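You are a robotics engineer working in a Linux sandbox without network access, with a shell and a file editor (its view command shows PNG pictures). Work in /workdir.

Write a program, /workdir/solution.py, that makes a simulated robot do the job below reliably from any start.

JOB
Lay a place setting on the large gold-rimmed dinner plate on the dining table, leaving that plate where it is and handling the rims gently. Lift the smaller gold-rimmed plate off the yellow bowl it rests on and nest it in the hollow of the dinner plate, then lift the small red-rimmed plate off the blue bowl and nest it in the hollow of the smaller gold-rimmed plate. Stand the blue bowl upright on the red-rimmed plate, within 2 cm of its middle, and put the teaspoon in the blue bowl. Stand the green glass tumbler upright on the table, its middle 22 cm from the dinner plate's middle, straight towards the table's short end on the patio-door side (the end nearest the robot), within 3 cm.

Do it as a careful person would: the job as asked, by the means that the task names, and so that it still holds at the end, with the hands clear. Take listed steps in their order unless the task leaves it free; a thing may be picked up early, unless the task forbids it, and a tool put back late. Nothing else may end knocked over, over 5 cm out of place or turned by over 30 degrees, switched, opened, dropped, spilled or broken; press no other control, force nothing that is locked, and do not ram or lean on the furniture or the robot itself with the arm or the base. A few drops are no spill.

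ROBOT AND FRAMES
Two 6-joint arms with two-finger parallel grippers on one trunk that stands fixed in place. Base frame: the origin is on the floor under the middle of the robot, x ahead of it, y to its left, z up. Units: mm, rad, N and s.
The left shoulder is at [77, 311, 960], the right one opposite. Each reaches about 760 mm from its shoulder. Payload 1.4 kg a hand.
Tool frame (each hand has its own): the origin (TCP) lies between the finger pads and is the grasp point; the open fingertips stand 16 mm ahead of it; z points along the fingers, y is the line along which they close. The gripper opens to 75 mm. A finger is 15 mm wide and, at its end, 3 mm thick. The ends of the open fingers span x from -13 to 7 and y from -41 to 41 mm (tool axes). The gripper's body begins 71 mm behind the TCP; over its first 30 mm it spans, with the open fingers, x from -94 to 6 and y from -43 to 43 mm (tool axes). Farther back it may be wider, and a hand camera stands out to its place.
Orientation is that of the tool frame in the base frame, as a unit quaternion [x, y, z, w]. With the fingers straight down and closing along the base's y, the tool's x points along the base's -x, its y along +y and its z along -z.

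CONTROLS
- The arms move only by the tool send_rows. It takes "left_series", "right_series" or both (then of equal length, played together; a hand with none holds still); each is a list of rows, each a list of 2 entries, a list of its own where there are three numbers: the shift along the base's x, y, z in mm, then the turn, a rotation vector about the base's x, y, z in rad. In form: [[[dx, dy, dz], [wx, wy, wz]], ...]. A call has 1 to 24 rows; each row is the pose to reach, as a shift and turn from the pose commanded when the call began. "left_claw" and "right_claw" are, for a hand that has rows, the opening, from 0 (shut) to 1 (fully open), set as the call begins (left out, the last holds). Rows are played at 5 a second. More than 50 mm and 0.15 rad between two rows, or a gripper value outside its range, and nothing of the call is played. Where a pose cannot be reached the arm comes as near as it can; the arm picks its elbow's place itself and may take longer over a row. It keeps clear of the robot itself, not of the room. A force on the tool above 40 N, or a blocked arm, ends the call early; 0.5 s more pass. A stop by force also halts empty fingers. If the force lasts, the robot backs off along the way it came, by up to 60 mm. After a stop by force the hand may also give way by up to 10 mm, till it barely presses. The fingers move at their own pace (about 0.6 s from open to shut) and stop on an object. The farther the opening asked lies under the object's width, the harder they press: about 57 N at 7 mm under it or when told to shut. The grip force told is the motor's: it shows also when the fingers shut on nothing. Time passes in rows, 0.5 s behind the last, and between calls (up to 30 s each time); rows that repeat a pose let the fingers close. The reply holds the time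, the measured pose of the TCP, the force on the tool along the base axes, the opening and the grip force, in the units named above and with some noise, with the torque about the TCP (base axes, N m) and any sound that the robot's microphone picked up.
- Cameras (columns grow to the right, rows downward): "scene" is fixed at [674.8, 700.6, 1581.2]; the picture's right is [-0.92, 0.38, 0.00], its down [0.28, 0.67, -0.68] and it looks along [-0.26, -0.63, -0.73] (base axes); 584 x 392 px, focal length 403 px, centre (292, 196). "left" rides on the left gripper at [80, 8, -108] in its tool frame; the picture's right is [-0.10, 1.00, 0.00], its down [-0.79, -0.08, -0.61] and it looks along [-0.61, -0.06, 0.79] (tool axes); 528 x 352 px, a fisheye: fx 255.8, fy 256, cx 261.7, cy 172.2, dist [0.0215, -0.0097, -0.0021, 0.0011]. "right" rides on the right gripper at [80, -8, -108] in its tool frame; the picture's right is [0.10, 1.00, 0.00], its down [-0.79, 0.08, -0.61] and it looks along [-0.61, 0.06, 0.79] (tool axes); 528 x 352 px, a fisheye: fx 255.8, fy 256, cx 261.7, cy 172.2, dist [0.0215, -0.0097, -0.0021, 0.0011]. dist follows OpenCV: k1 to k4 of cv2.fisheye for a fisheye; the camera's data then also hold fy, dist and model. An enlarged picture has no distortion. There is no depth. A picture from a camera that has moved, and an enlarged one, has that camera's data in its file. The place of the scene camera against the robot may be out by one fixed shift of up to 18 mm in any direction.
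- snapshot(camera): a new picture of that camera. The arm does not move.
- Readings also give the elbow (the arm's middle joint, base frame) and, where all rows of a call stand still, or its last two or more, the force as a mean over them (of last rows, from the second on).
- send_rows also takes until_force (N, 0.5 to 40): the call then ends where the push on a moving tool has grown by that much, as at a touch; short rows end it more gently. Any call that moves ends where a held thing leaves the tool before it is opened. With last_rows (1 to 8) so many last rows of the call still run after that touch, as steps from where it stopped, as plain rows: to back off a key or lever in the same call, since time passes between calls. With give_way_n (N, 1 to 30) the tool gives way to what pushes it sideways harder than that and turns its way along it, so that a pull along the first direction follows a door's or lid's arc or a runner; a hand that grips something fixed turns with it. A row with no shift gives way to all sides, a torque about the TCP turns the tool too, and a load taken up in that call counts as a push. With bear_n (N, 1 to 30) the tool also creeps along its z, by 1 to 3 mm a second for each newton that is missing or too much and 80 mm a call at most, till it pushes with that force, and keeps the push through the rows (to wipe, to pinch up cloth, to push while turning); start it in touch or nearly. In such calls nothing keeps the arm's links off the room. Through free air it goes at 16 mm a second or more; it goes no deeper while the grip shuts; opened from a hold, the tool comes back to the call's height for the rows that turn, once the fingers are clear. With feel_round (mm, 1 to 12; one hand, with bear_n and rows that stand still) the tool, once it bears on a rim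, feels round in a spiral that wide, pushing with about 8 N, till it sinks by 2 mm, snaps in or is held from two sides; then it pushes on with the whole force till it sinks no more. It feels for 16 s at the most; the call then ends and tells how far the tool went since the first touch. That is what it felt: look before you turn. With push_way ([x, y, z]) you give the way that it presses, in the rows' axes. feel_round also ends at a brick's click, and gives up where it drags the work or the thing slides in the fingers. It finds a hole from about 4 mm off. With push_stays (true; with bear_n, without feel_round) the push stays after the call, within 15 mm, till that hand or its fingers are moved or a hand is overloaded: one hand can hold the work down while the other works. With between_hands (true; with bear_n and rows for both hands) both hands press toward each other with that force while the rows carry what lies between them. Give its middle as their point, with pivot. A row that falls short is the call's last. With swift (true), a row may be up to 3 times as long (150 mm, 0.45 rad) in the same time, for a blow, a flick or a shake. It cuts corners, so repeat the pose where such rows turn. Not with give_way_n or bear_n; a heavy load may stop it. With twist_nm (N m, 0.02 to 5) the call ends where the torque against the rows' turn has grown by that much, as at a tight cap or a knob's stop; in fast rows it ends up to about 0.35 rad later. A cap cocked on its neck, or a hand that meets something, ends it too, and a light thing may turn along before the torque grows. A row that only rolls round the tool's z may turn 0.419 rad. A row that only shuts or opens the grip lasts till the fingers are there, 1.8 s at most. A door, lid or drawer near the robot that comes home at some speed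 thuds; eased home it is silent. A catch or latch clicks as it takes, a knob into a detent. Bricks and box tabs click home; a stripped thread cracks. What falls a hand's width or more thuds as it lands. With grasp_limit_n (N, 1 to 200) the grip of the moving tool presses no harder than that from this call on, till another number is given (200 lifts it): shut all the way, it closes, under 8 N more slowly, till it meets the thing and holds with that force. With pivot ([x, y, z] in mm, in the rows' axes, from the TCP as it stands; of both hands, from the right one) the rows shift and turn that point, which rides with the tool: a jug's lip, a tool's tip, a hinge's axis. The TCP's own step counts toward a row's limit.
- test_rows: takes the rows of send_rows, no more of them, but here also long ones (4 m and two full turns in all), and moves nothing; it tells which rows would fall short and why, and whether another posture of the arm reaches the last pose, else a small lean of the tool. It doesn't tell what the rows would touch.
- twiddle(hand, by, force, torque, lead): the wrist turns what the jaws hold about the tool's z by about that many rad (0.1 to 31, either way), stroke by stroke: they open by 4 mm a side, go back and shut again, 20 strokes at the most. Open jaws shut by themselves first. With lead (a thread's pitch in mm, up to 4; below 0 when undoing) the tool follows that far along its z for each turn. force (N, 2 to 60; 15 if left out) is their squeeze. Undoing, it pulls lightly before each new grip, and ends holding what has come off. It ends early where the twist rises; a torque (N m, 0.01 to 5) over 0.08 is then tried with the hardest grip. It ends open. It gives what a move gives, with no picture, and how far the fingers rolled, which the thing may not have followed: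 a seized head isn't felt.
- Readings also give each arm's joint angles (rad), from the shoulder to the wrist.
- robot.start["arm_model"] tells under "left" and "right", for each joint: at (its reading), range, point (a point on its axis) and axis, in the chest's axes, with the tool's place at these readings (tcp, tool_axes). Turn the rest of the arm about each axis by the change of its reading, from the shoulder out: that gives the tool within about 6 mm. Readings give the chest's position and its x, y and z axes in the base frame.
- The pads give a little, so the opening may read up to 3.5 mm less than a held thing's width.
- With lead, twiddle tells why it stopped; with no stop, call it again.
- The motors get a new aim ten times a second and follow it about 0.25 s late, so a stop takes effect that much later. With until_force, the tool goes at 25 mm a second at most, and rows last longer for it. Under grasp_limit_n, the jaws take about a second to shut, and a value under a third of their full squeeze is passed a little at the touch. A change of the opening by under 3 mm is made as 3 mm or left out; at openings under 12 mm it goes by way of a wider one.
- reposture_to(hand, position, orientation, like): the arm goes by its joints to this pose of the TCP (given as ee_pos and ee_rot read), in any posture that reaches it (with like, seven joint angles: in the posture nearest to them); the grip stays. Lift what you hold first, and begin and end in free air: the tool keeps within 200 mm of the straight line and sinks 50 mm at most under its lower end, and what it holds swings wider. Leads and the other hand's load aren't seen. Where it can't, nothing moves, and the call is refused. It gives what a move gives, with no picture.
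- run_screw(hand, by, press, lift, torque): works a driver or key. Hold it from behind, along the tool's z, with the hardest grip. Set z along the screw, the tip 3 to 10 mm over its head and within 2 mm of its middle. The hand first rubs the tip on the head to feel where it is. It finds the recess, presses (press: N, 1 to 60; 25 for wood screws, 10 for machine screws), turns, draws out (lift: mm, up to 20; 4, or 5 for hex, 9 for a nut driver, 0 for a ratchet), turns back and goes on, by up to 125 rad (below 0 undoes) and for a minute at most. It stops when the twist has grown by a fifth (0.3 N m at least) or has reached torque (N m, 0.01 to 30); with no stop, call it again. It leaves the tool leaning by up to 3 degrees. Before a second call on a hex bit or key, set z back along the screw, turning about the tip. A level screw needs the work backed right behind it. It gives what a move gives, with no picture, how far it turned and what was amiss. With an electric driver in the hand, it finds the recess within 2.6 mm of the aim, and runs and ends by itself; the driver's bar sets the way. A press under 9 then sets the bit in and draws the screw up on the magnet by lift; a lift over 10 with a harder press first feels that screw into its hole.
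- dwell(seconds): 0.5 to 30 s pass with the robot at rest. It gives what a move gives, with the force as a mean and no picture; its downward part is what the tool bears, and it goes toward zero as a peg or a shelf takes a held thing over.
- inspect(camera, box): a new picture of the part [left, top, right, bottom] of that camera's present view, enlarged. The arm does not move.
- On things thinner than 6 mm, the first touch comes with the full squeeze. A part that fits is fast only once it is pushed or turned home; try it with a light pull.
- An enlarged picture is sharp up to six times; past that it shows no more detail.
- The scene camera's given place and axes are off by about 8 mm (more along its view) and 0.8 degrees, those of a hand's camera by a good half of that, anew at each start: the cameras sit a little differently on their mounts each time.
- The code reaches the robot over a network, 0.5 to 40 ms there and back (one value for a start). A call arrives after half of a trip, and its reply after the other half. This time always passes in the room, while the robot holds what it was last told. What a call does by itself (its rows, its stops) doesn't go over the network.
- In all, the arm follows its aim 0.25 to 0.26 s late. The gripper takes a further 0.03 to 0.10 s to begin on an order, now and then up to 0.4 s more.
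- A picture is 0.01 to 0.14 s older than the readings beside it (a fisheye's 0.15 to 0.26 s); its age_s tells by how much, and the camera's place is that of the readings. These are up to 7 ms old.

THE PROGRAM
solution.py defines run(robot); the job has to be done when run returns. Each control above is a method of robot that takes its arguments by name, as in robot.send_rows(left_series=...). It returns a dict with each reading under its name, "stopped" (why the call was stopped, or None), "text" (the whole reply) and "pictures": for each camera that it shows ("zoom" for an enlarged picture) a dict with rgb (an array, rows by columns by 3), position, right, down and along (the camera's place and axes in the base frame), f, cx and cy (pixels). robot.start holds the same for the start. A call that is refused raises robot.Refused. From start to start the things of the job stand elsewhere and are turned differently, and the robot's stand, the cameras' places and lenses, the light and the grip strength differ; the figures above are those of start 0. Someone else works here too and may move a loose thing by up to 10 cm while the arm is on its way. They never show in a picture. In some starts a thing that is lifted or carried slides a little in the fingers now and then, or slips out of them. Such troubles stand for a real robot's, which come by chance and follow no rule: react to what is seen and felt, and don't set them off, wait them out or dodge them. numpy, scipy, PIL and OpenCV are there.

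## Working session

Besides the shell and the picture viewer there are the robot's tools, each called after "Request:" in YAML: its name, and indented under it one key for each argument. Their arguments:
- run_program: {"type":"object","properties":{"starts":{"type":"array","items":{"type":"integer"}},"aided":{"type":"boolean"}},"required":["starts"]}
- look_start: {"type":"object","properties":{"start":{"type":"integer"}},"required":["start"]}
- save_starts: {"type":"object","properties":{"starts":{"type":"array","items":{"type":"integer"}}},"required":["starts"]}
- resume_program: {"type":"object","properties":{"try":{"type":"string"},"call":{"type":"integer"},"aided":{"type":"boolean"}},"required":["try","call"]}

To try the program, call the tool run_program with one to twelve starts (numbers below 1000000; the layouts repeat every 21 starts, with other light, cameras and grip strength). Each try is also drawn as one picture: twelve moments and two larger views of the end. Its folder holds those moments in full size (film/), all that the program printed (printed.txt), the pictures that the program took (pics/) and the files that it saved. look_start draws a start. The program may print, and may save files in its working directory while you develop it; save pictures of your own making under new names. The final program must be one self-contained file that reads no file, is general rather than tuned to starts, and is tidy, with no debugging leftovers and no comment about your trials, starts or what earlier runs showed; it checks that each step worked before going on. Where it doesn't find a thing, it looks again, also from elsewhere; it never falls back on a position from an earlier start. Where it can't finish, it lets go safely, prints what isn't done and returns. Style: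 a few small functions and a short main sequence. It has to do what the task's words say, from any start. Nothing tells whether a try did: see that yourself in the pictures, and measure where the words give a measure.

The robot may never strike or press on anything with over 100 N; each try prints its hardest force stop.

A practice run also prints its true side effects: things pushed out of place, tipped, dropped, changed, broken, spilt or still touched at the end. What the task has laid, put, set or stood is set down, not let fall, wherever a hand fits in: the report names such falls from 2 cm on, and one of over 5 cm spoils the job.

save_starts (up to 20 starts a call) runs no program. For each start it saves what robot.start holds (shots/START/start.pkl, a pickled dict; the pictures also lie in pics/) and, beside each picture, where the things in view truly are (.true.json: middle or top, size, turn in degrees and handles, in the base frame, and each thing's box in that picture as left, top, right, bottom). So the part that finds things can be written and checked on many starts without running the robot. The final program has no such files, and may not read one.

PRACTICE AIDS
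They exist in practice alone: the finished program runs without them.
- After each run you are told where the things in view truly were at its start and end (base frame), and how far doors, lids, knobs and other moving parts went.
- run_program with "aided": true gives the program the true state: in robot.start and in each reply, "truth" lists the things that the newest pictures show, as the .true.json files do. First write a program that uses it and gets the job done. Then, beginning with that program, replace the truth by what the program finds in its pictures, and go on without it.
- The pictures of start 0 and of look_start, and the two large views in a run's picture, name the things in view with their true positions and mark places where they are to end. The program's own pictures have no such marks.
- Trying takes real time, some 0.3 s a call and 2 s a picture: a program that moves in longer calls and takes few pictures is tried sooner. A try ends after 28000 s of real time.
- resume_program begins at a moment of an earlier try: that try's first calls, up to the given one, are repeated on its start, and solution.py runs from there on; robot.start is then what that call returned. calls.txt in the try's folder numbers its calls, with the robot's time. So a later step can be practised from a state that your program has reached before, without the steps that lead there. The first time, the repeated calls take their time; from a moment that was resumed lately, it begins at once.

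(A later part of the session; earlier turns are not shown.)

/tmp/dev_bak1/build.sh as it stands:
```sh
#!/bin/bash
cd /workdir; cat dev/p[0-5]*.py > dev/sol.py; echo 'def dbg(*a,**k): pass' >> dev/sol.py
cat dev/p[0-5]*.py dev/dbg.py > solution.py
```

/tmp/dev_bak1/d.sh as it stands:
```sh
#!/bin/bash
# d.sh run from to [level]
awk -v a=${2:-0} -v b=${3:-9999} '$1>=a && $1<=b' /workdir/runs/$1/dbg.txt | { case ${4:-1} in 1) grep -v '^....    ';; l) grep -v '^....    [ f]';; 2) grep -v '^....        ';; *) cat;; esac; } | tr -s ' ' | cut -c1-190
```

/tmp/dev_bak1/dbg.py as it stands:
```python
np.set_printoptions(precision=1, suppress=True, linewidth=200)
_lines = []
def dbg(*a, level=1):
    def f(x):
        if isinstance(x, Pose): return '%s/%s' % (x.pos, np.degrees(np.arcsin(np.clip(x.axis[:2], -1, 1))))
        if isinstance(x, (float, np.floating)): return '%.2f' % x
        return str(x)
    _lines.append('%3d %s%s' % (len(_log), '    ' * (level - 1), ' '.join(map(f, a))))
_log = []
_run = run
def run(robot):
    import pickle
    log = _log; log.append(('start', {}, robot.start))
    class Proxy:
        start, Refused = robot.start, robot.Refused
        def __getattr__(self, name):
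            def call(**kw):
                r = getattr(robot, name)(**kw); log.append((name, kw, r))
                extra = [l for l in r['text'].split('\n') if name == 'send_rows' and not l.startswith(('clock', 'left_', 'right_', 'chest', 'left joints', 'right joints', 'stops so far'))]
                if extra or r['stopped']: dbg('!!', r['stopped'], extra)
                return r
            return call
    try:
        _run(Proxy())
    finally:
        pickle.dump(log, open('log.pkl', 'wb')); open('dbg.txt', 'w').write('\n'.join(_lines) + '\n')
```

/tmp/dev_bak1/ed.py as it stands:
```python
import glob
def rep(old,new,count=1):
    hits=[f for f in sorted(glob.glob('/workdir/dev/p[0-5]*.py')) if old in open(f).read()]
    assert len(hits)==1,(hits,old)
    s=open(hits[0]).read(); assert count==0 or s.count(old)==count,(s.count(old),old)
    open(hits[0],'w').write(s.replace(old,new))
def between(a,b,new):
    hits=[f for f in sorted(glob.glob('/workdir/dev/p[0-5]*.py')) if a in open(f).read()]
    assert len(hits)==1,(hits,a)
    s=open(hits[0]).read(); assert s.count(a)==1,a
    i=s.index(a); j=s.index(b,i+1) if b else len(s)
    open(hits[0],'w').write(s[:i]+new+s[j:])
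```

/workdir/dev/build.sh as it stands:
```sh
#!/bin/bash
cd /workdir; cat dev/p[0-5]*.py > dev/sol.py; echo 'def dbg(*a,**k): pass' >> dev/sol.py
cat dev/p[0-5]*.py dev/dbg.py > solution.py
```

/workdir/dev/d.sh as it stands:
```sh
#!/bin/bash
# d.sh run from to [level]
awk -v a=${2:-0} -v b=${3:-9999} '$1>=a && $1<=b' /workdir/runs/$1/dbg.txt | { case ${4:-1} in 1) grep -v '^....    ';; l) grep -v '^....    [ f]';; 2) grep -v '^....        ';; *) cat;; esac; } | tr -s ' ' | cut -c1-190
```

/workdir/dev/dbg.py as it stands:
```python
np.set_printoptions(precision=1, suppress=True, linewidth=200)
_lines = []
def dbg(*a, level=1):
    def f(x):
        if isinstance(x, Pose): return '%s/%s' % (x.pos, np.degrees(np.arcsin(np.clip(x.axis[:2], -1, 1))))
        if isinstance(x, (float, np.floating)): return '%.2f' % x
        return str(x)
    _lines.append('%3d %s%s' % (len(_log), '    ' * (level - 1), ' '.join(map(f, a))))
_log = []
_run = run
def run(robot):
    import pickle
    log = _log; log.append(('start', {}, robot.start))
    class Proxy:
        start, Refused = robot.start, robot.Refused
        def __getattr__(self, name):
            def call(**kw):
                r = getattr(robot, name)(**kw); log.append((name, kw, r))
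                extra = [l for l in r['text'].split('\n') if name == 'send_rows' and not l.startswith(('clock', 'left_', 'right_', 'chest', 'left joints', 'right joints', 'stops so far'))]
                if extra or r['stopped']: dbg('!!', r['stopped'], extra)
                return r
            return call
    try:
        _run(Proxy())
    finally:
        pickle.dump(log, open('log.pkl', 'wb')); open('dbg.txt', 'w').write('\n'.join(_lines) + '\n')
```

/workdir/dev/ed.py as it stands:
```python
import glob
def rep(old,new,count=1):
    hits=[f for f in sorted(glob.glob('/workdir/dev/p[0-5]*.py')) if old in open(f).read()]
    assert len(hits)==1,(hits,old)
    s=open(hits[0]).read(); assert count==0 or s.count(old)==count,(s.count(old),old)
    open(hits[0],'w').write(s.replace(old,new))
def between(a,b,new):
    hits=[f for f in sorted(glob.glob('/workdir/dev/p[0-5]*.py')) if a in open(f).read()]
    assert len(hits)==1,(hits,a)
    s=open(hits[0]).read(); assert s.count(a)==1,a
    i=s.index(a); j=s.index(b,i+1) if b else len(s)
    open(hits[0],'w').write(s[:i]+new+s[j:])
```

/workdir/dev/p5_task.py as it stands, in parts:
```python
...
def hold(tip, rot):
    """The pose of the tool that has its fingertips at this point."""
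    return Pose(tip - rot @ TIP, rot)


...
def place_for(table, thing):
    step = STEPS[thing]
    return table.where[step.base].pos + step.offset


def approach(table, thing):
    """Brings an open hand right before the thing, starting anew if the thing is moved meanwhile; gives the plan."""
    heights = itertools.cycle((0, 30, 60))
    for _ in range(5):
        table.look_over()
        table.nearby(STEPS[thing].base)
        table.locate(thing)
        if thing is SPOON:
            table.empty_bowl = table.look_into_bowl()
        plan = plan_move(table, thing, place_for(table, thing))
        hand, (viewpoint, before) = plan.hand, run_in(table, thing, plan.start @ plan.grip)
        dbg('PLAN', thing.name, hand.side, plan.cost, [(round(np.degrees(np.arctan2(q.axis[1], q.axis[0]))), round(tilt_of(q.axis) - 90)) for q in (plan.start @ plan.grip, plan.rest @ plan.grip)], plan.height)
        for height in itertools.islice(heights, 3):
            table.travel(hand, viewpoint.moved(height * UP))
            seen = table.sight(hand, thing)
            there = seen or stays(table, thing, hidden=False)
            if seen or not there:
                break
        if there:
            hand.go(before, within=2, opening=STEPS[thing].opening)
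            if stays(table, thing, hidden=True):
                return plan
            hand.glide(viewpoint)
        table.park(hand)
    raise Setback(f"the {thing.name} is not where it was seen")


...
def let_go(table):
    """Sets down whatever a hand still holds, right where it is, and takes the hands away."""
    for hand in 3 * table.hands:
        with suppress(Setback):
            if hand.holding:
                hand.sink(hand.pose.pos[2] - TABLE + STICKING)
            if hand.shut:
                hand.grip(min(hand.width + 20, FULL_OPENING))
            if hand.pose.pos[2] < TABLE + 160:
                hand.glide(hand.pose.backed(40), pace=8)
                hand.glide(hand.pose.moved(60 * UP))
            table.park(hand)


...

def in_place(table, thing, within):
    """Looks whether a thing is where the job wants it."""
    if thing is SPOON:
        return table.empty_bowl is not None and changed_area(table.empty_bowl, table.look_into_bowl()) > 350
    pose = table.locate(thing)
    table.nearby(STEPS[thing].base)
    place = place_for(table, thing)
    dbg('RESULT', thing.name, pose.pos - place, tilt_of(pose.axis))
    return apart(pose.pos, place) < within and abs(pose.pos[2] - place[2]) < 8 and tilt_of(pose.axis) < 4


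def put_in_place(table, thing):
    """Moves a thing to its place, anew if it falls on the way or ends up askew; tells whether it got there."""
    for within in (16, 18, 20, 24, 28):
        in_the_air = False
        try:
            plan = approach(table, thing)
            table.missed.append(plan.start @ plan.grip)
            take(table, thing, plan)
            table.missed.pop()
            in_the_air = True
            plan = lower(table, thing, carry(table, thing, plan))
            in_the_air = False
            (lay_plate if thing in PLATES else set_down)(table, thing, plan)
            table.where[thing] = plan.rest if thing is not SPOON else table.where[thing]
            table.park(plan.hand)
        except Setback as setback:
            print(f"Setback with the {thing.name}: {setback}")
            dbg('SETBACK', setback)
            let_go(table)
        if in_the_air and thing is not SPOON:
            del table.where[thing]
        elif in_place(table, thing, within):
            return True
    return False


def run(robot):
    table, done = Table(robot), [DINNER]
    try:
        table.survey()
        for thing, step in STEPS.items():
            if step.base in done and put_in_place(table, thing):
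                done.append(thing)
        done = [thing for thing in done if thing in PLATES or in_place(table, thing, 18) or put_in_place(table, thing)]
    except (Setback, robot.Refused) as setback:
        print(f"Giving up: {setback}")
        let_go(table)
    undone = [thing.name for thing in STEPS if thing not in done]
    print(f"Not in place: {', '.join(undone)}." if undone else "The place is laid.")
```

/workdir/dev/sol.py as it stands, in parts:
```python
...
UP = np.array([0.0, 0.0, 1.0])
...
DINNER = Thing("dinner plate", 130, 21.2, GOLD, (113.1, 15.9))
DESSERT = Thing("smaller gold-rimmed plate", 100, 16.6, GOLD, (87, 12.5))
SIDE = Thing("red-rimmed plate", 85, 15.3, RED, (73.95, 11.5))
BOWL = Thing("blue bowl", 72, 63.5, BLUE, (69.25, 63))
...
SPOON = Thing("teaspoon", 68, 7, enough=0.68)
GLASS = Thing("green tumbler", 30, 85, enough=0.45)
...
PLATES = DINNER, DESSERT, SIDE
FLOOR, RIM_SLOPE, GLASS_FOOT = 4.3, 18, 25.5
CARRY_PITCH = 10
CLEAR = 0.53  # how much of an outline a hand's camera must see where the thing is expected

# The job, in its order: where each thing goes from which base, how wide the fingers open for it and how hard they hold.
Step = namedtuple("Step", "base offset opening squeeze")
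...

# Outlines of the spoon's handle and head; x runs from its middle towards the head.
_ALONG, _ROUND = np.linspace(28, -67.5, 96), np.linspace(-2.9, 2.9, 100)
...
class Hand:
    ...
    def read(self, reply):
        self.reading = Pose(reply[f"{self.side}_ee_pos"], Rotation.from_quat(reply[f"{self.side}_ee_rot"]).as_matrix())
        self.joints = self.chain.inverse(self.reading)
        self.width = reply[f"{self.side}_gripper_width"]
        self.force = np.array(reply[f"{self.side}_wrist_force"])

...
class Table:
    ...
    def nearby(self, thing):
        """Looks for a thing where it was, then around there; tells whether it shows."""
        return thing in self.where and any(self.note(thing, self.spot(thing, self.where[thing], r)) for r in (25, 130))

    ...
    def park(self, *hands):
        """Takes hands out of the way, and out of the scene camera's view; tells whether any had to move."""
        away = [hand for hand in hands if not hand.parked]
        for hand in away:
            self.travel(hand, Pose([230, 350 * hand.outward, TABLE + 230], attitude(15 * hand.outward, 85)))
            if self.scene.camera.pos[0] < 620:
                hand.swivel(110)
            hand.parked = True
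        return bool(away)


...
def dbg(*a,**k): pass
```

View /workdir/runs/026_start154/film.png

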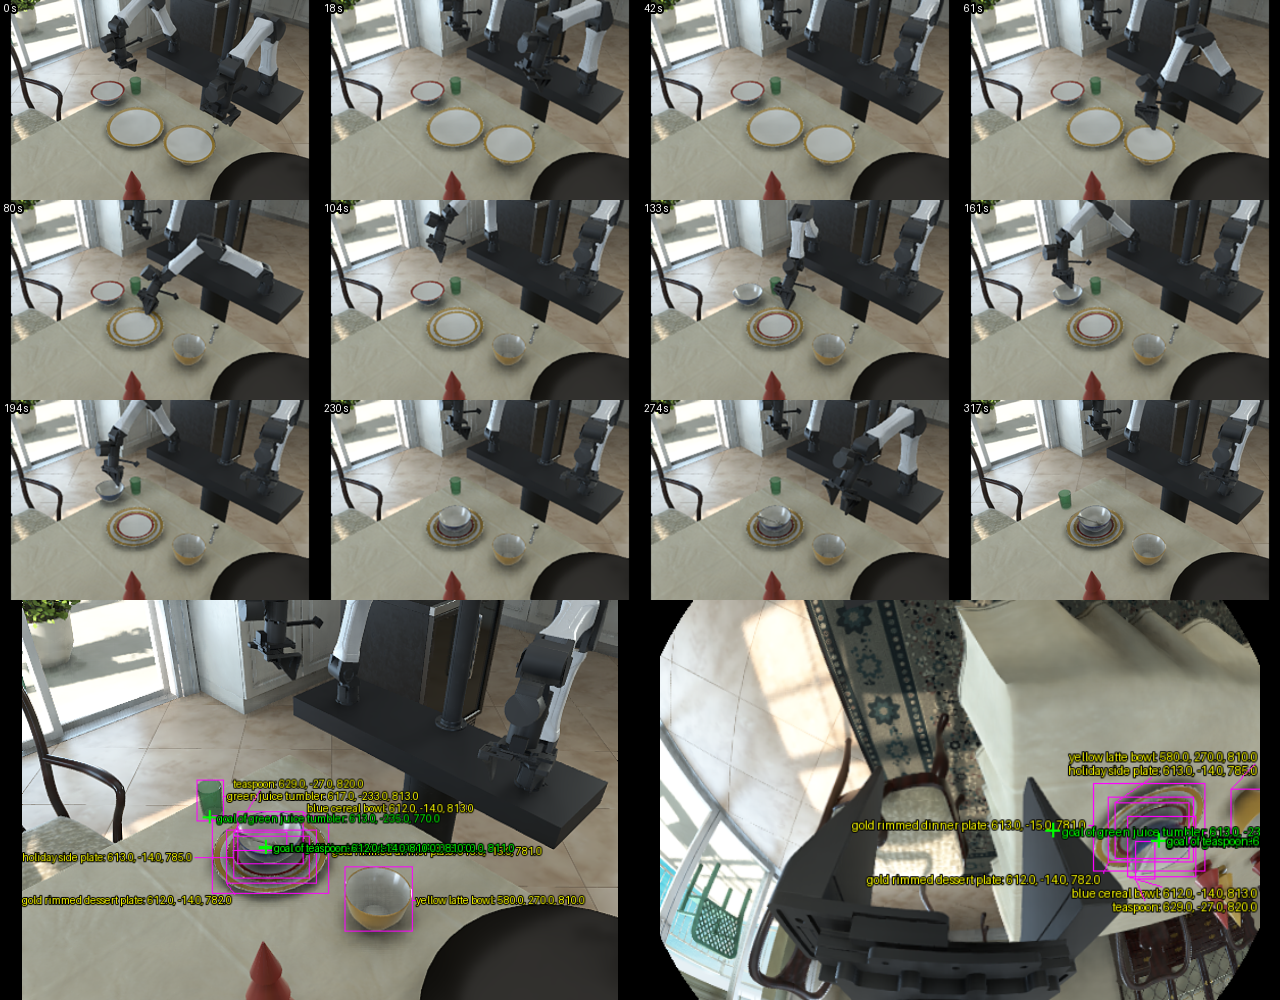

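```bash
cd /workdir && mkdir -p bak/v026 && cp dev/p[0-5]*.py bak/v026/; cat runs/026_start154/printed.txt; bash dev/d.sh 026_start154 90 170 1; echo; bash dev/d.sh 026_start147 195 250 2
```

```text
Setback with the blue bowl: stopped in row 3 (right hand): the held thing left the tool; the commanded pose is now the measured one
The place is laid.
 90 held [608.9 -8.9 800.8]/[8. 2.9] [609.1 -9.5 800.6]/[8.1 2.8] tip [10.3 5.4 4.8]
 92 touch side tip [540.2 -28. 815.9] pitch 25.29 w 2.40 F [-2.7 -0.9 1.4]
 94 flat side tip [537. -28.6 800.5] pitch 28.76 w 13.40 F [-3.8 -1. 2.6]
 95 out side tip [504.1 -41.6 807.4] pitch 29.60 w 13.40 F [ 2.3 1.6 -2.3]
103 RESULT red-rimmed plate [ 0.2 -0.5 -0.9] 0.02
108 PLAN blue bowl right 5.02 [(39, 72), (40, 72)] 831.94
114 at blue tip [ 524.8 -290.8 816.2] pitch 71.86 w 35.90 F [-0.9 -1.2 1.1]
116 shut blue tip [ 525.4 -290.5 814.5] pitch 72.13 w 8.20 F [ 0.9 -1.6 1.8]
118 !! stopped in row 3 (right hand): the held thing left the tool; the commanded pose is now the measured one ['stopped in row 3 (right hand): the held thing left the tool; the commanded po
118 SETBACK stopped in row 3 (right hand): the held thing left the tool; the commanded pose is now the measured one
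130 PLAN blue bowl right 5.03 [(19, 72), (20, 72)] 831.93
136 at blue tip [ 485.5 -283.3 813.6] pitch 72.01 w 36.00 F [-2.8 -0.1 1.1]
138 shut blue tip [ 488. -281.6 813.4] pitch 71.46 w 5.80 F [ 0.1 -0.6 0.9]
140 lift blue tip [ 487.4 -285.7 873. ] pitch 71.95 w 5.80 F [ 1.7 0.3 -4.7]
141 held [ 547.4 -268.6 829.6]/[-0.2 0.5] [ 547.8 -276.5 827.6]/[ 0.2 -0.6] tip [ 12.2 12.5 -18.3]
142 over blue tip [544.3 -19. 875.8] pitch 72.59 w 5.80 F [-8. -4.4 -3.6]
144 held [604.2 -9.7 829.9]/[0.6 0.3] [603.8 -12.6 825.5]/[0.6 1. ] tip [ 13.3 14.4 -14. ]
145 low blue tip [546.2 -15.7 853.8] pitch 72.41 w 5.80 F [-1.7 -0.4 -0.9]
146 held [605.7 -9.2 803.6]/[0.7 0. ] [605. -9.1 803.4]/[0.7 0.1] tip [ 13.9 14. -13.8]
148 touch blue tip [548.7 -16.2 830.8] pitch 71.76 w 5.80 F [1.9 1.3 1.4]
150 out blue tip [531.6 -21.8 913.7] pitch 72.52 w 35.90 F [-0.3 0. -1.4]
155 RESULT blue bowl [-0.7 -0.4 -0.8] 0.05
163 PLAN teaspoon left 59.08 [(24, 80), (-30, 41)] 913.22

199 find blue bowl [627. 23. 780.8]/[ 0. -0.1] 0.96
201 find green tumbler [ 327.7 -150. 770.7]/[-0. 0.] 1.00
202 find yellow bowl [539.2 316.5 766.3]/[0. 0.1] 0.87
203 find blue bowl [627. 22.9 780.8]/[ 0. -0.1] 0.94
204 find dinner plate [628.2 20.1 769.7]/[0.1 0.1] 0.75
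205 find green tumbler [ 327.7 -150. 770.7]/[-0. 0.] 1.00
205 PLAN green tumbler right 5.00 [(40, 60), (40, 60)] 800.72
209 find green tumbler [ 333.3 -144.3 768.6]/[-0. 0.] 0.81
209 learn right miss [-5.6 -5.7 2.2] [0. 0.] seen 0.81 sd [44.5 39.9 51.3] chi 0.38
211 find green tumbler [ 327.7 -149.7 770.9]/[-0. 0.] 0.96
212 at tumbler tip [ 331.1 -145.6 814. ] pitch 60.62 w 74.50 F [-0.7 -0.8 1.3]
214 shut tumbler tip [ 330.4 -147. 812.9] pitch 60.96 w 55.70 F [-0.2 -0.2 0.9]
215 lift tumbler tip [ 328.5 -147. 840.8] pitch 61.40 w 55.70 F [ 0.4 0.7 -4.6]
216 over tumbler tip [ 636.1 -196.6 844.4] pitch 60.57 w 55.70 F [-11.7 -0.1 -2.1]
217 find dinner plate [628.2 20.2 769.8]/[0.1 0.1] 0.75
219 low tumbler tip [ 635.6 -193.4 841. ] pitch 59.81 w 55.70 F [-2.2 0. -3.6]
227 touch tumbler tip [ 641.2 -192.4 814.6] pitch 58.07 w 55.40 F [5.8 0.2 3.6]
229 out tumbler tip [ 616.5 -212.1 889.6] pitch 58.99 w 74.50 F [ 0.4 -0.3 -1.9]
233 find green tumbler [ 634.9 -188.6 770.2]/[ 0. -0.] 0.97
234 find dinner plate [628.2 20.2 769.7]/[0.1 0.1] 0.75
234 RESULT green tumbler [ 6.8 10.5 -0.1] 0.00
235 find blue bowl [627. 23. 780.8]/[ 0. -0.1] 0.96
236 find red-rimmed plate [629.7 20.7 777.3]/[0. 0.3] 0.48
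237 find red-rimmed plate [629.8 20.6 777.4]/[0.1 0.4] 0.47
238 find red-rimmed plate [629.8 20.5 777.2]/[0. 0.3] 0.47
238 RESULT blue bowl [-1.4 2.4 -2. ] 0.06
239 find blue bowl [627. 22.9 780.8]/[ 0. -0.1] 0.96
241 find green tumbler [ 634.9 -188.8 770.1]/[ 0. -0.] 0.95
242 find dinner plate [628.2 20.2 769.7]/[0.1 0.1] 0.75
242 RESULT green tumbler [ 6.8 10.3 -0.2] 0.00
```

```bash
cd /workdir && cat > dev/slips.py <<'E'
import glob,pickle,numpy as np,re,os
np.set_printoptions(precision=0,suppress=True)
n=0
for f in sorted(glob.glob('/workdir/runs/0*/dbg.txt')):
    t=open(f).read(); n+=1
    if 'left the tool' not in t: continue
    d=os.path.dirname(f)
    if not os.path.exists(d+'/log.pkl'): print(d,'no log'); continue
    log=pickle.load(open(d+'/log.pkl','rb'))
    for i,(name,kw,r) in enumerate(log):
        if name=='send_rows' and r['stopped'] and 'left the tool' in r['stopped']:
            side='left' if 'left_series' in kw else 'right'
            j=max(k for k in range(i) if log[k][0]=='send_rows' and 'grasp_limit_n' in log[k][1])
            plan=[l for l in t.split('\n') if 'PLAN' in l and int(l[:3])<=i+1][-1]
            print(d[-12:],i,i-j,plan[9:25],'dt %.1f'%(r['clock']-log[j][2]['clock']),np.array(r[side+'_ee_pos'])-log[j][2][side+'_ee_pos'])
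print(n)
E
python dev/slips.py; du -sh runs; df -h . | tail -1
```

```text
19G	runs
/dev/vda        252G   21G   61G  26% /Traceback (most recent call last):
  File "/workdir/dev/slips.py", line 14, in <module>
    plan=[l for l in t.split('\n') if 'PLAN' in l and int(l[:3])<=i+1][-1]
         ~~~~~~~~~~~~~~~~~~~~~~~~~~~~~~~~~~~~~~~~~~~~~~~~~~~~~~~~~~~~~^^^^
IndexError: list index out of range
```

```bash
cd /workdir && sed -i "s/plan=\[l for l in t.split('\\\\n') if 'PLAN' in l and int(l\[:3\])<=i+1\]\[-1\]/plan=(['?']+[l for l in t.split('\\\\n') if 'PLAN' in l and l[:3].strip().isdigit() and int(l[:3])<=i+1])[-1]/" dev/slips.py && python dev/slips.py
```

```text
s/006_start2 48 12  dt 6.8 [  36. -182.   53.]
/009_start20 55 9 smaller gold-rim dt 8.3 [  22. -115.   68.]
/013_start52 175 3 blue bowl right  dt 3.4 [  0. 202.  14.]
/014_start52 127 1 blue bowl right  dt 1.7 [18.  0. 19.]
/015_start56 57 7 smaller gold-rim dt 6.8 [  61. -223.   55.]
/015_start56 239 7 red-rimmed plate dt 7.4 [ 55. 260.  47.]
/015_start56 550 2 teaspoon left 24 dt 2.3 [ 1. -1. 76.]
/015_start56 592 2 teaspoon left 14 dt 2.6 [ 1. -0. 84.]
/015_start57 256 7 red-rimmed plate dt 6.9 [-15. 204.  66.]
/015_start57 290 2 red-rimmed plate dt 2.7 [-4. -4. 94.]
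/015_start58 56 7 smaller gold-rim dt 8.3 [  36. -204.   56.]
/017_start65 65 7 smaller gold-rim dt 7.8 [  42. -253.   52.]
/017_start65 155 7 red-rimmed plate dt 6.9 [ 58. 193.  50.]
/017_start71 53 7 smaller gold-rim dt 7.8 [   8. -240.   57.]
/017_start71 253 2 teaspoon left 46 dt 1.4 [ 1. -1. 43.]
/017_start74 54 7 smaller gold-rim dt 8.7 [ -22. -266.   46.]
/017_start74 55 1 smaller gold-rim dt 1.0 [ 0. -1.  1.]
s/017_start9 117 7 red-rimmed plate dt 9.5 [ 64. 290.  63.]
/018_start86 137 2 blue bowl right  dt 2.4 [-4.  2. 65.]
/019_start93 187 2 teaspoon left 17 dt 2.4 [ 1.  1. 75.]
/020_start97 53 4 smaller gold-rim dt 5.2 [  -7. -109.   56.]
/020_start97 89 3 smaller gold-rim dt 5.1 [-2. -5. 76.]
021_start110 195 1 teaspoon left 20 dt 2.5 [ 2.  1. 73.]
023_start135 165 1 teaspoon left 33 dt 2.6 [ 1.  2. 94.]
023_start136 152 1 teaspoon right 4 dt 2.0 [-0. -0. 42.]
023_start137 154 1 teaspoon left 19 dt 3.0 [  4.   1. 116.]
026_start145 159 1 teaspoon left 46 dt 2.1 [ 2. -1. 61.]
026_start154 117 2 blue bowl right  dt 3.8 [ 7.  2. 70.]
141
```

```bash
cd /workdir/dev && python - <<'E'
from ed import *
between('# The job, in its order','# Outlines of the spoon','''# The job, in its order: where each thing goes from which base and how closely, how wide the fingers open for it and
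# how hard they hold. The robot faces the table's long side, so the patio-door end lies along -y.
Step = namedtuple("Step", "base offset within opening squeeze")
STEPS = {DESSERT: Step(DINNER, FLOOR * UP, 22, 20, 55),
         SIDE: Step(DESSERT, FLOOR * UP, 22, 18, 55),
         BOWL: Step(SIDE, FLOOR * UP, 20, 36, 35),
         SPOON: Step(BOWL, FLOOR * UP, None, 28, 35),
         GLASS: Step(DINNER, np.array([0, -220, 0]), 30, 75, 25)}
ATTEMPTS = 5

''')
rep('''def in_place(table, thing, within):
    """Looks whether a thing is where the job wants it."""''','''def in_place(table, thing, margin):
    """Looks whether a thing is where the job wants it, with a margin to spare."""''')
rep('''    table.nearby(STEPS[thing].base)
    place = place_for(table, thing)
''','''    table.nearby(STEPS[thing].base)
    place, within = place_for(table, thing), STEPS[thing].within - margin
''')
rep('for within in (16, 18, 20, 24, 28):','for _ in range(ATTEMPTS):')
rep('elif in_place(table, thing, within):','elif in_place(table, thing, margin=4):')
rep('in_place(table, thing, 18)','in_place(table, thing, 2)')
rep('with suppress(Setback):','with suppress(Setback, table.robot.Refused):')
rep('''            if self.scene.camera.pos[0] < 620:
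''','''            if self.scene.camera.pos[0] < 620:  # a camera this far back looks past the arms
''')
rep('''FLOOR, RIM_SLOPE, GLASS_FOOT = 4.3, 18, 25.5
CARRY_PITCH = 10
''','''FLOOR, GLASS_FOOT = 4.3, 25.5  # the thickness of a dish's floor, the radius of the tumbler's foot
RIM_SLOPE, CARRY_PITCH = 18, 10  # degrees below level: a plate's rim, and the fingers that carry a plate
''')
E
cat > final.sh <<'E'
#!/bin/bash
cd /workdir; cat dev/p[0-5]*.py | python -c "
import sys,re
s=''.join(l for l in sys.stdin if '# DBG' not in l and not l.strip().startswith('dbg('))
s=re.sub(r'(# -{20,}[^\n]*\n)\n+',r'\1\n',s); s=re.sub(r'\n{4,}','\n\n\n',s)
sys.stdout.write(s)" > ${1:-solution.py}
E
bash final.sh dev/final.py; bash build.sh; wc -l final.py; awk 'length>124{print FILENAME": "FNR": "length}' final.py; grep -n -i -E 'dbg|truth|tr\(' final.py; python -m pyflakes final.py 2>&1 | head; cd ..; for r in runs/00* runs/01[0-3]*; do rm -rf $r/pics $r/log.pkl; done; du -sh runs
```

```text
1185 final.py
final.py: 339: 125
final.py: 899: 127
final.py: 955: 126
final.py: 989: 126
python3.13: No module named pyflakes
15G	runs
```

Request:
run_program:
  starts: [158,159,160,161,162,163,164,165,166,167,168,169]

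```text
start 158: the program ran to its end; ended at 289 s after 206 calls; force stops 0; side effects: none; picture: runs/027_start158/film.png
truly, at the start (base frame, mm): gold rimmed dessert plate middle [480.0, 270.0, 859.0], turned -180.0 degrees; gold rimmed dinner plate middle [465.0, -24.0, 781.0], turned 180.0 degrees; holiday side plate middle [480.0, -259.0, 834.0], turned -180.0 degrees; blue cereal bowl middle [480.0, -260.0, 802.0], turned -180.0 degrees; green juice tumbler middle [273.0, -225.0, 813.0], turned -106.0 degrees; teaspoon middle [285.0, 280.0, 773.0], turned -97.0 degrees; yellow latte bowl middle [480.0, 270.0, 810.0], turned -180.0 degrees; red ceramic tree middle [780.0, 300.0, 880.0], turned -180.0 degrees; pewter centerpiece dish middle [470.0, 700.0, 810.0], turned -180.0 degrees
truly, at the end (base frame, mm): gold rimmed dessert plate middle [462.0, -22.0, 782.0], turned 157.0 degrees; gold rimmed dinner plate middle [465.0, -24.0, 781.0], turned -180.0 degrees; holiday side plate middle [462.0, -22.0, 785.0], turned -167.0 degrees; blue cereal bowl middle [462.0, -23.0, 813.0], turned -178.0 degrees; green juice tumbler middle [471.0, -243.0, 813.0], turned -106.0 degrees; teaspoon middle [482.0, -21.0, 820.0], turned -172.0 degrees; yellow latte bowl middle [480.0, 270.0, 810.0], turned 180.0 degrees
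The place is laid.

start 159: the program ran to its end; ended at 276 s after 200 calls; force stops 0; side effects: none; picture: runs/027_start159/film.png
truly, at the start (base frame, mm): gold rimmed dessert plate middle [530.0, 220.0, 859.0], turned -180.0 degrees; gold rimmed dinner plate middle [457.0, -8.0, 781.0], turned 180.0 degrees; holiday side plate middle [530.0, -309.0, 834.0], turned -180.0 degrees; blue cereal bowl middle [530.0, -310.0, 802.0], turned -180.0 degrees; green juice tumbler middle [391.0, -269.0, 813.0], turned -59.0 degrees; teaspoon middle [335.0, 237.0, 773.0], turned 174.0 degrees; yellow latte bowl middle [530.0, 220.0, 810.0], turned -180.0 degrees; pewter centerpiece dish middle [520.0, 650.0, 810.0], turned -180.0 degrees; red ceramic tree middle [830.0, 250.0, 880.0], turned -180.0 degrees
truly, at the end (base frame, mm): gold rimmed dessert plate middle [456.0, -8.0, 782.0], turned 160.0 degrees; gold rimmed dinner plate middle [457.0, -8.0, 781.0], turned 180.0 degrees; holiday side plate middle [458.0, -9.0, 785.0], turned -178.0 degrees; blue cereal bowl middle [455.0, -10.0, 813.0], turned -178.0 degrees; green juice tumbler middle [453.0, -226.0, 813.0], turned -59.0 degrees; teaspoon middle [475.0, -14.0, 821.0], turned 170.0 degrees; yellow latte bowl middle [530.0, 220.0, 810.0], turned 180.0 degrees; pewter centerpiece dish middle [520.0, 650.0, 810.0], turned -180.0 degrees
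The place is laid.

start 160: the program ran to its end; ended at 297 s after 213 calls; force stops 0; side effects: none; picture: runs/027_start160/film.png
truly, at the start (base frame, mm): gold rimmed dessert plate middle [530.0, 320.0, 859.0], turned -180.0 degrees; gold rimmed dinner plate middle [525.0, 56.0, 781.0], turned 180.0 degrees; holiday side plate middle [530.0, -209.0, 834.0], turned -180.0 degrees; blue cereal bowl middle [530.0, -210.0, 802.0], turned -180.0 degrees; green juice tumbler middle [312.0, -79.0, 813.0], turned -96.0 degrees; teaspoon middle [316.0, 204.0, 773.0], turned -72.0 degrees; pewter centerpiece dish middle [520.0, 750.0, 810.0], turned -180.0 degrees; yellow latte bowl middle [530.0, 320.0, 810.0], turned -180.0 degrees
truly, at the end (base frame, mm): gold rimmed dessert plate middle [523.0, 56.0, 782.0], turned 148.0 degrees; gold rimmed dinner plate middle [525.0, 56.0, 781.0], turned -180.0 degrees; holiday side plate middle [526.0, 57.0, 785.0], turned -179.0 degrees; blue cereal bowl middle [525.0, 58.0, 813.0], turned 178.0 degrees; green juice tumbler middle [527.0, -166.0, 813.0], turned -96.0 degrees; teaspoon middle [535.0, 77.0, 821.0], turned -112.0 degrees; yellow latte bowl middle [530.0, 320.0, 810.0], turned 180.0 degrees
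The place is laid.

start 161: the program ran to its end; ended at 295 s after 208 calls; force stops 0; side effects: none; picture: runs/027_start161/film.png
truly, at the start (base frame, mm): gold rimmed dessert plate middle [479.0, 271.0, 859.0], turned -180.0 degrees; gold rimmed dinner plate middle [551.0, 23.0, 781.0], turned 180.0 degrees; holiday side plate middle [480.0, -259.0, 834.0], turned -180.0 degrees; blue cereal bowl middle [480.0, -260.0, 802.0], turned -180.0 degrees; green juice tumbler middle [233.0, -41.0, 813.0], turned -136.0 degrees; teaspoon middle [288.0, 180.0, 773.0], turned -177.0 degrees; pewter centerpiece dish middle [470.0, 700.0, 810.0], turned -180.0 degrees; yellow latte bowl middle [480.0, 270.0, 810.0], turned -180.0 degrees
truly, at the end (base frame, mm): gold rimmed dessert plate middle [551.0, 25.0, 782.0], turned 170.0 degrees; gold rimmed dinner plate middle [551.0, 23.0, 781.0], turned -180.0 degrees; holiday side plate middle [551.0, 25.0, 785.0], turned -179.0 degrees; blue cereal bowl middle [550.0, 25.0, 813.0], turned 178.0 degrees; green juice tumbler middle [559.0, -186.0, 813.0], turned -142.0 degrees; dining table top [740.0, 775.0, 770.0], turned -180.0 degrees; teaspoon middle [572.0, 25.0, 820.0], turned -172.0 degrees; yellow latte bowl middle [480.0, 270.0, 810.0], turned 179.0 degrees
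The place is laid.

start 162: the program ran to its end; ended at 376 s after 237 calls; force stops 0; side effects: none; picture: runs/027_start162/film.png
truly, at the start (base frame, mm): gold rimmed dessert plate middle [480.0, 320.0, 859.0], turned -180.0 degrees; gold rimmed dinner plate middle [444.0, 98.0, 781.0], turned 180.0 degrees; holiday side plate middle [480.0, -209.0, 834.0], turned -180.0 degrees; blue cereal bowl middle [480.0, -210.0, 802.0], turned -180.0 degrees; green juice tumbler middle [311.0, -164.0, 813.0], turned 99.0 degrees; teaspoon middle [314.0, 296.0, 773.0], turned 34.0 degrees; yellow latte bowl middle [480.0, 320.0, 810.0], turned -180.0 degrees
truly, at the end (base frame, mm): gold rimmed dessert plate middle [443.0, 99.0, 782.0], turned 161.0 degrees; gold rimmed dinner plate middle [444.0, 98.0, 781.0], turned -180.0 degrees; holiday side plate middle [445.0, 96.0, 785.0], turned -175.0 degrees; blue cereal bowl middle [447.0, 97.0, 813.0], turned -172.0 degrees; green juice tumbler middle [443.0, -117.0, 813.0], turned 100.0 degrees; teaspoon middle [443.0, 77.0, 821.0], turned 81.0 degrees
The place is laid.

start 163: the program ran to its end; ended at 299 s after 206 calls; force stops 0; side effects: none; picture: runs/027_start163/film.png
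truly, at the start (base frame, mm): gold rimmed dessert plate middle [480.0, 270.0, 859.0], turned -180.0 degrees; gold rimmed dinner plate middle [520.0, 19.0, 781.0], turned 180.0 degrees; holiday side plate middle [480.0, -259.0, 834.0], turned -180.0 degrees; blue cereal bowl middle [480.0, -260.0, 802.0], turned -180.0 degrees; green juice tumbler middle [251.0, -88.0, 813.0], turned 100.0 degrees; teaspoon middle [313.0, 228.0, 773.0], turned -85.0 degrees; pewter centerpiece dish middle [470.0, 700.0, 810.0], turned -180.0 degrees; yellow latte bowl middle [480.0, 270.0, 810.0], turned -180.0 degrees
truly, at the end (base frame, mm): gold rimmed dessert plate middle [522.0, 18.0, 782.0], turned 147.0 degrees; gold rimmed dinner plate middle [520.0, 19.0, 781.0], turned -180.0 degrees; holiday side plate middle [524.0, 20.0, 785.0], turned -180.0 degrees; blue cereal bowl middle [523.0, 17.0, 813.0], turned 179.0 degrees; green juice tumbler middle [525.0, -197.0, 813.0], turned 86.0 degrees; teaspoon middle [542.0, 22.0, 820.0], turned -172.0 degrees; yellow latte bowl middle [480.0, 270.0, 810.0], turned -180.0 degrees
The place is laid.

start 164: the program ran to its end; ended at 345 s after 242 calls; force stops 0; side effects: none; picture: runs/027_start164/film.png
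truly, at the start (base frame, mm): gold rimmed dessert plate middle [530.0, 270.0, 859.0], turned -180.0 degrees; gold rimmed dinner plate middle [528.0, 20.0, 781.0], turned 180.0 degrees; holiday side plate middle [530.0, -259.0, 834.0], turned -180.0 degrees; blue cereal bowl middle [530.0, -260.0, 802.0], turned -180.0 degrees; green juice tumbler middle [334.0, -201.0, 813.0], turned -100.0 degrees; teaspoon middle [333.0, 272.0, 773.0], turned -1.0 degrees; yellow latte bowl middle [530.0, 270.0, 810.0], turned -180.0 degrees; pewter centerpiece dish middle [520.0, 700.0, 810.0], turned -180.0 degrees; red ceramic tree middle [830.0, 300.0, 880.0], turned -180.0 degrees
truly, at the end (base frame, mm): gold rimmed dessert plate middle [525.0, 22.0, 782.0], turned 159.0 degrees; gold rimmed dinner plate middle [528.0, 20.0, 781.0], turned -180.0 degrees; holiday side plate middle [526.0, 21.0, 785.0], turned 172.0 degrees; blue cereal bowl middle [524.0, 20.0, 813.0], turned 168.0 degrees; green juice tumbler middle [533.0, -197.0, 813.0], turned -100.0 degrees; teaspoon middle [539.0, 35.0, 821.0], turned -121.0 degrees; yellow latte bowl middle [530.0, 270.0, 810.0], turned 180.0 degrees
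The place is laid.

start 165: the program ran to its end; ended at 285 s after 200 calls; force stops 0; side effects: none; picture: runs/027_start165/film.png
truly, at the start (base frame, mm): gold rimmed dessert plate middle [530.0, 270.0, 859.0], turned -180.0 degrees; gold rimmed dinner plate middle [522.0, 11.0, 781.0], turned 180.0 degrees; holiday side plate middle [530.0, -259.0, 834.0], turned -180.0 degrees; blue cereal bowl middle [530.0, -260.0, 802.0], turned -180.0 degrees; green juice tumbler middle [273.0, -254.0, 813.0], turned -97.0 degrees; teaspoon middle [301.0, 287.0, 773.0], turned -78.0 degrees; yellow latte bowl middle [530.0, 270.0, 810.0], turned -180.0 degrees; pewter centerpiece dish middle [520.0, 700.0, 810.0], turned -180.0 degrees; red ceramic tree middle [830.0, 300.0, 880.0], turned -180.0 degrees
truly, at the end (base frame, mm): gold rimmed dessert plate middle [521.0, 14.0, 782.0], turned 159.0 degrees; gold rimmed dinner plate middle [522.0, 11.0, 781.0], turned -180.0 degrees; holiday side plate middle [522.0, 15.0, 785.0], turned 172.0 degrees; blue cereal bowl middle [522.0, 12.0, 813.0], turned -178.0 degrees; green juice tumbler middle [521.0, -209.0, 813.0], turned -96.0 degrees; teaspoon middle [543.0, 14.0, 820.0], turned -174.0 degrees; yellow latte bowl middle [530.0, 270.0, 810.0], turned 180.0 degrees
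The place is laid.

start 166: the program ran to its end; ended at 385 s after 232 calls; force stops 0; side effects: none; picture: runs/027_start166/film.png
truly, at the start (base frame, mm): gold rimmed dessert plate middle [530.0, 320.0, 859.0], turned -180.0 degrees; gold rimmed dinner plate middle [534.0, 56.0, 781.0], turned 180.0 degrees; holiday side plate middle [530.0, -209.0, 834.0], turned -180.0 degrees; blue cereal bowl middle [530.0, -210.0, 802.0], turned -180.0 degrees; green juice tumbler middle [361.0, -172.0, 813.0], turned 174.0 degrees; teaspoon middle [329.0, 273.0, 773.0], turned -151.0 degrees; pewter centerpiece dish middle [520.0, 750.0, 810.0], turned -180.0 degrees; yellow latte bowl middle [530.0, 320.0, 810.0], turned -180.0 degrees
truly, at the end (base frame, mm): gold rimmed dessert plate middle [533.0, 57.0, 782.0], turned 148.0 degrees; gold rimmed dinner plate middle [533.0, 56.0, 781.0], turned 180.0 degrees; holiday side plate middle [536.0, 53.0, 785.0], turned 163.0 degrees; blue cereal bowl middle [536.0, 56.0, 813.0], turned 178.0 degrees; green juice tumbler middle [528.0, -162.0, 813.0], turned 174.0 degrees; teaspoon middle [556.0, 61.0, 821.0], turned -161.0 degrees
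The place is laid.

start 167: the program ran to its end; ended at 363 s after 251 calls; force stops 0; side effects: none; picture: runs/027_start167/film.png
truly, at the start (base frame, mm): gold rimmed dessert plate middle [580.0, 220.0, 859.0], turned -180.0 degrees; gold rimmed dinner plate middle [604.0, -78.0, 781.0], turned 180.0 degrees; holiday side plate middle [580.0, -309.0, 834.0], turned -180.0 degrees; blue cereal bowl middle [580.0, -310.0, 802.0], turned -180.0 degrees; green juice tumbler middle [331.0, -292.0, 813.0], turned 136.0 degrees; teaspoon middle [425.0, 205.0, 773.0], turned 64.0 degrees; yellow latte bowl middle [580.0, 220.0, 810.0], turned -180.0 degrees; pewter centerpiece dish middle [570.0, 650.0, 810.0], turned -180.0 degrees
truly, at the end (base frame, mm): gold rimmed dessert plate middle [606.0, -74.0, 782.0], turned 157.0 degrees; gold rimmed dinner plate middle [604.0, -78.0, 781.0], turned 180.0 degrees; holiday side plate middle [608.0, -78.0, 785.0], turned 162.0 degrees; blue cereal bowl middle [603.0, -78.0, 813.0], turned 179.0 degrees; green juice tumbler middle [601.0, -300.0, 813.0], turned 136.0 degrees; teaspoon middle [598.0, -56.0, 821.0], turned -57.0 degrees; yellow latte bowl middle [580.0, 220.0, 810.0], turned -180.0 degrees
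The place is laid.

start 168: the program ran to its end; ended at 355 s after 253 calls; force stops 0; side effects: none; picture: runs/027_start168/film.png
truly, at the start (base frame, mm): gold rimmed dessert plate middle [530.0, 320.0, 859.0], turned -180.0 degrees; gold rimmed dinner plate middle [614.0, 19.0, 781.0], turned 180.0 degrees; holiday side plate middle [530.0, -209.0, 834.0], turned -180.0 degrees; blue cereal bowl middle [530.0, -210.0, 802.0], turned -180.0 degrees; green juice tumbler middle [311.0, -146.0, 813.0], turned 94.0 degrees; teaspoon middle [357.0, 115.0, 773.0], turned -21.0 degrees; yellow latte bowl middle [530.0, 320.0, 810.0], turned -180.0 degrees; pewter centerpiece dish middle [520.0, 750.0, 810.0], turned -180.0 degrees
truly, at the end (base frame, mm): gold rimmed dessert plate middle [610.0, 22.0, 782.0], turned 152.0 degrees; gold rimmed dinner plate middle [614.0, 19.0, 781.0], turned 180.0 degrees; holiday side plate middle [610.0, 21.0, 785.0], turned -155.0 degrees; blue cereal bowl middle [608.0, 24.0, 813.0], turned 178.0 degrees; green juice tumbler middle [614.0, -202.0, 813.0], turned 105.0 degrees; teaspoon middle [595.0, 0.0, 822.0], turned 31.0 degrees; yellow latte bowl middle [530.0, 320.0, 810.0], turned -180.0 degrees
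Setback with the red-rimmed plate: stopped in row 4 (left hand): the arm was blocked; the commanded pose is now the measured one
The place is laid.

start 169: the program ran to its end; ended at 394 s after 243 calls; force stops 0; side effects: none; picture: runs/027_start169/film.png
truly, at the start (base frame, mm): gold rimmed dessert plate middle [530.0, 320.0, 859.0], turned -180.0 degrees; gold rimmed dinner plate middle [562.0, 48.0, 781.0], turned 180.0 degrees; holiday side plate middle [530.0, -209.0, 834.0], turned -180.0 degrees; blue cereal bowl middle [530.0, -210.0, 802.0], turned -180.0 degrees; green juice tumbler middle [285.0, -74.0, 813.0], turned 137.0 degrees; teaspoon middle [372.0, 268.0, 773.0], turned 51.0 degrees; pewter centerpiece dish middle [520.0, 750.0, 810.0], turned -180.0 degrees; yellow latte bowl middle [530.0, 320.0, 810.0], turned -180.0 degrees
truly, at the end (base frame, mm): gold rimmed dessert plate middle [561.0, 45.0, 782.0], turned 170.0 degrees; gold rimmed dinner plate middle [562.0, 48.0, 781.0], turned -180.0 degrees; holiday side plate middle [563.0, 45.0, 785.0], turned -179.0 degrees; blue cereal bowl middle [559.0, 45.0, 813.0], turned -177.0 degrees; green juice tumbler middle [565.0, -169.0, 813.0], turned 137.0 degrees; teaspoon middle [557.0, 23.0, 821.0], turned 73.0 degrees
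The place is laid.
```

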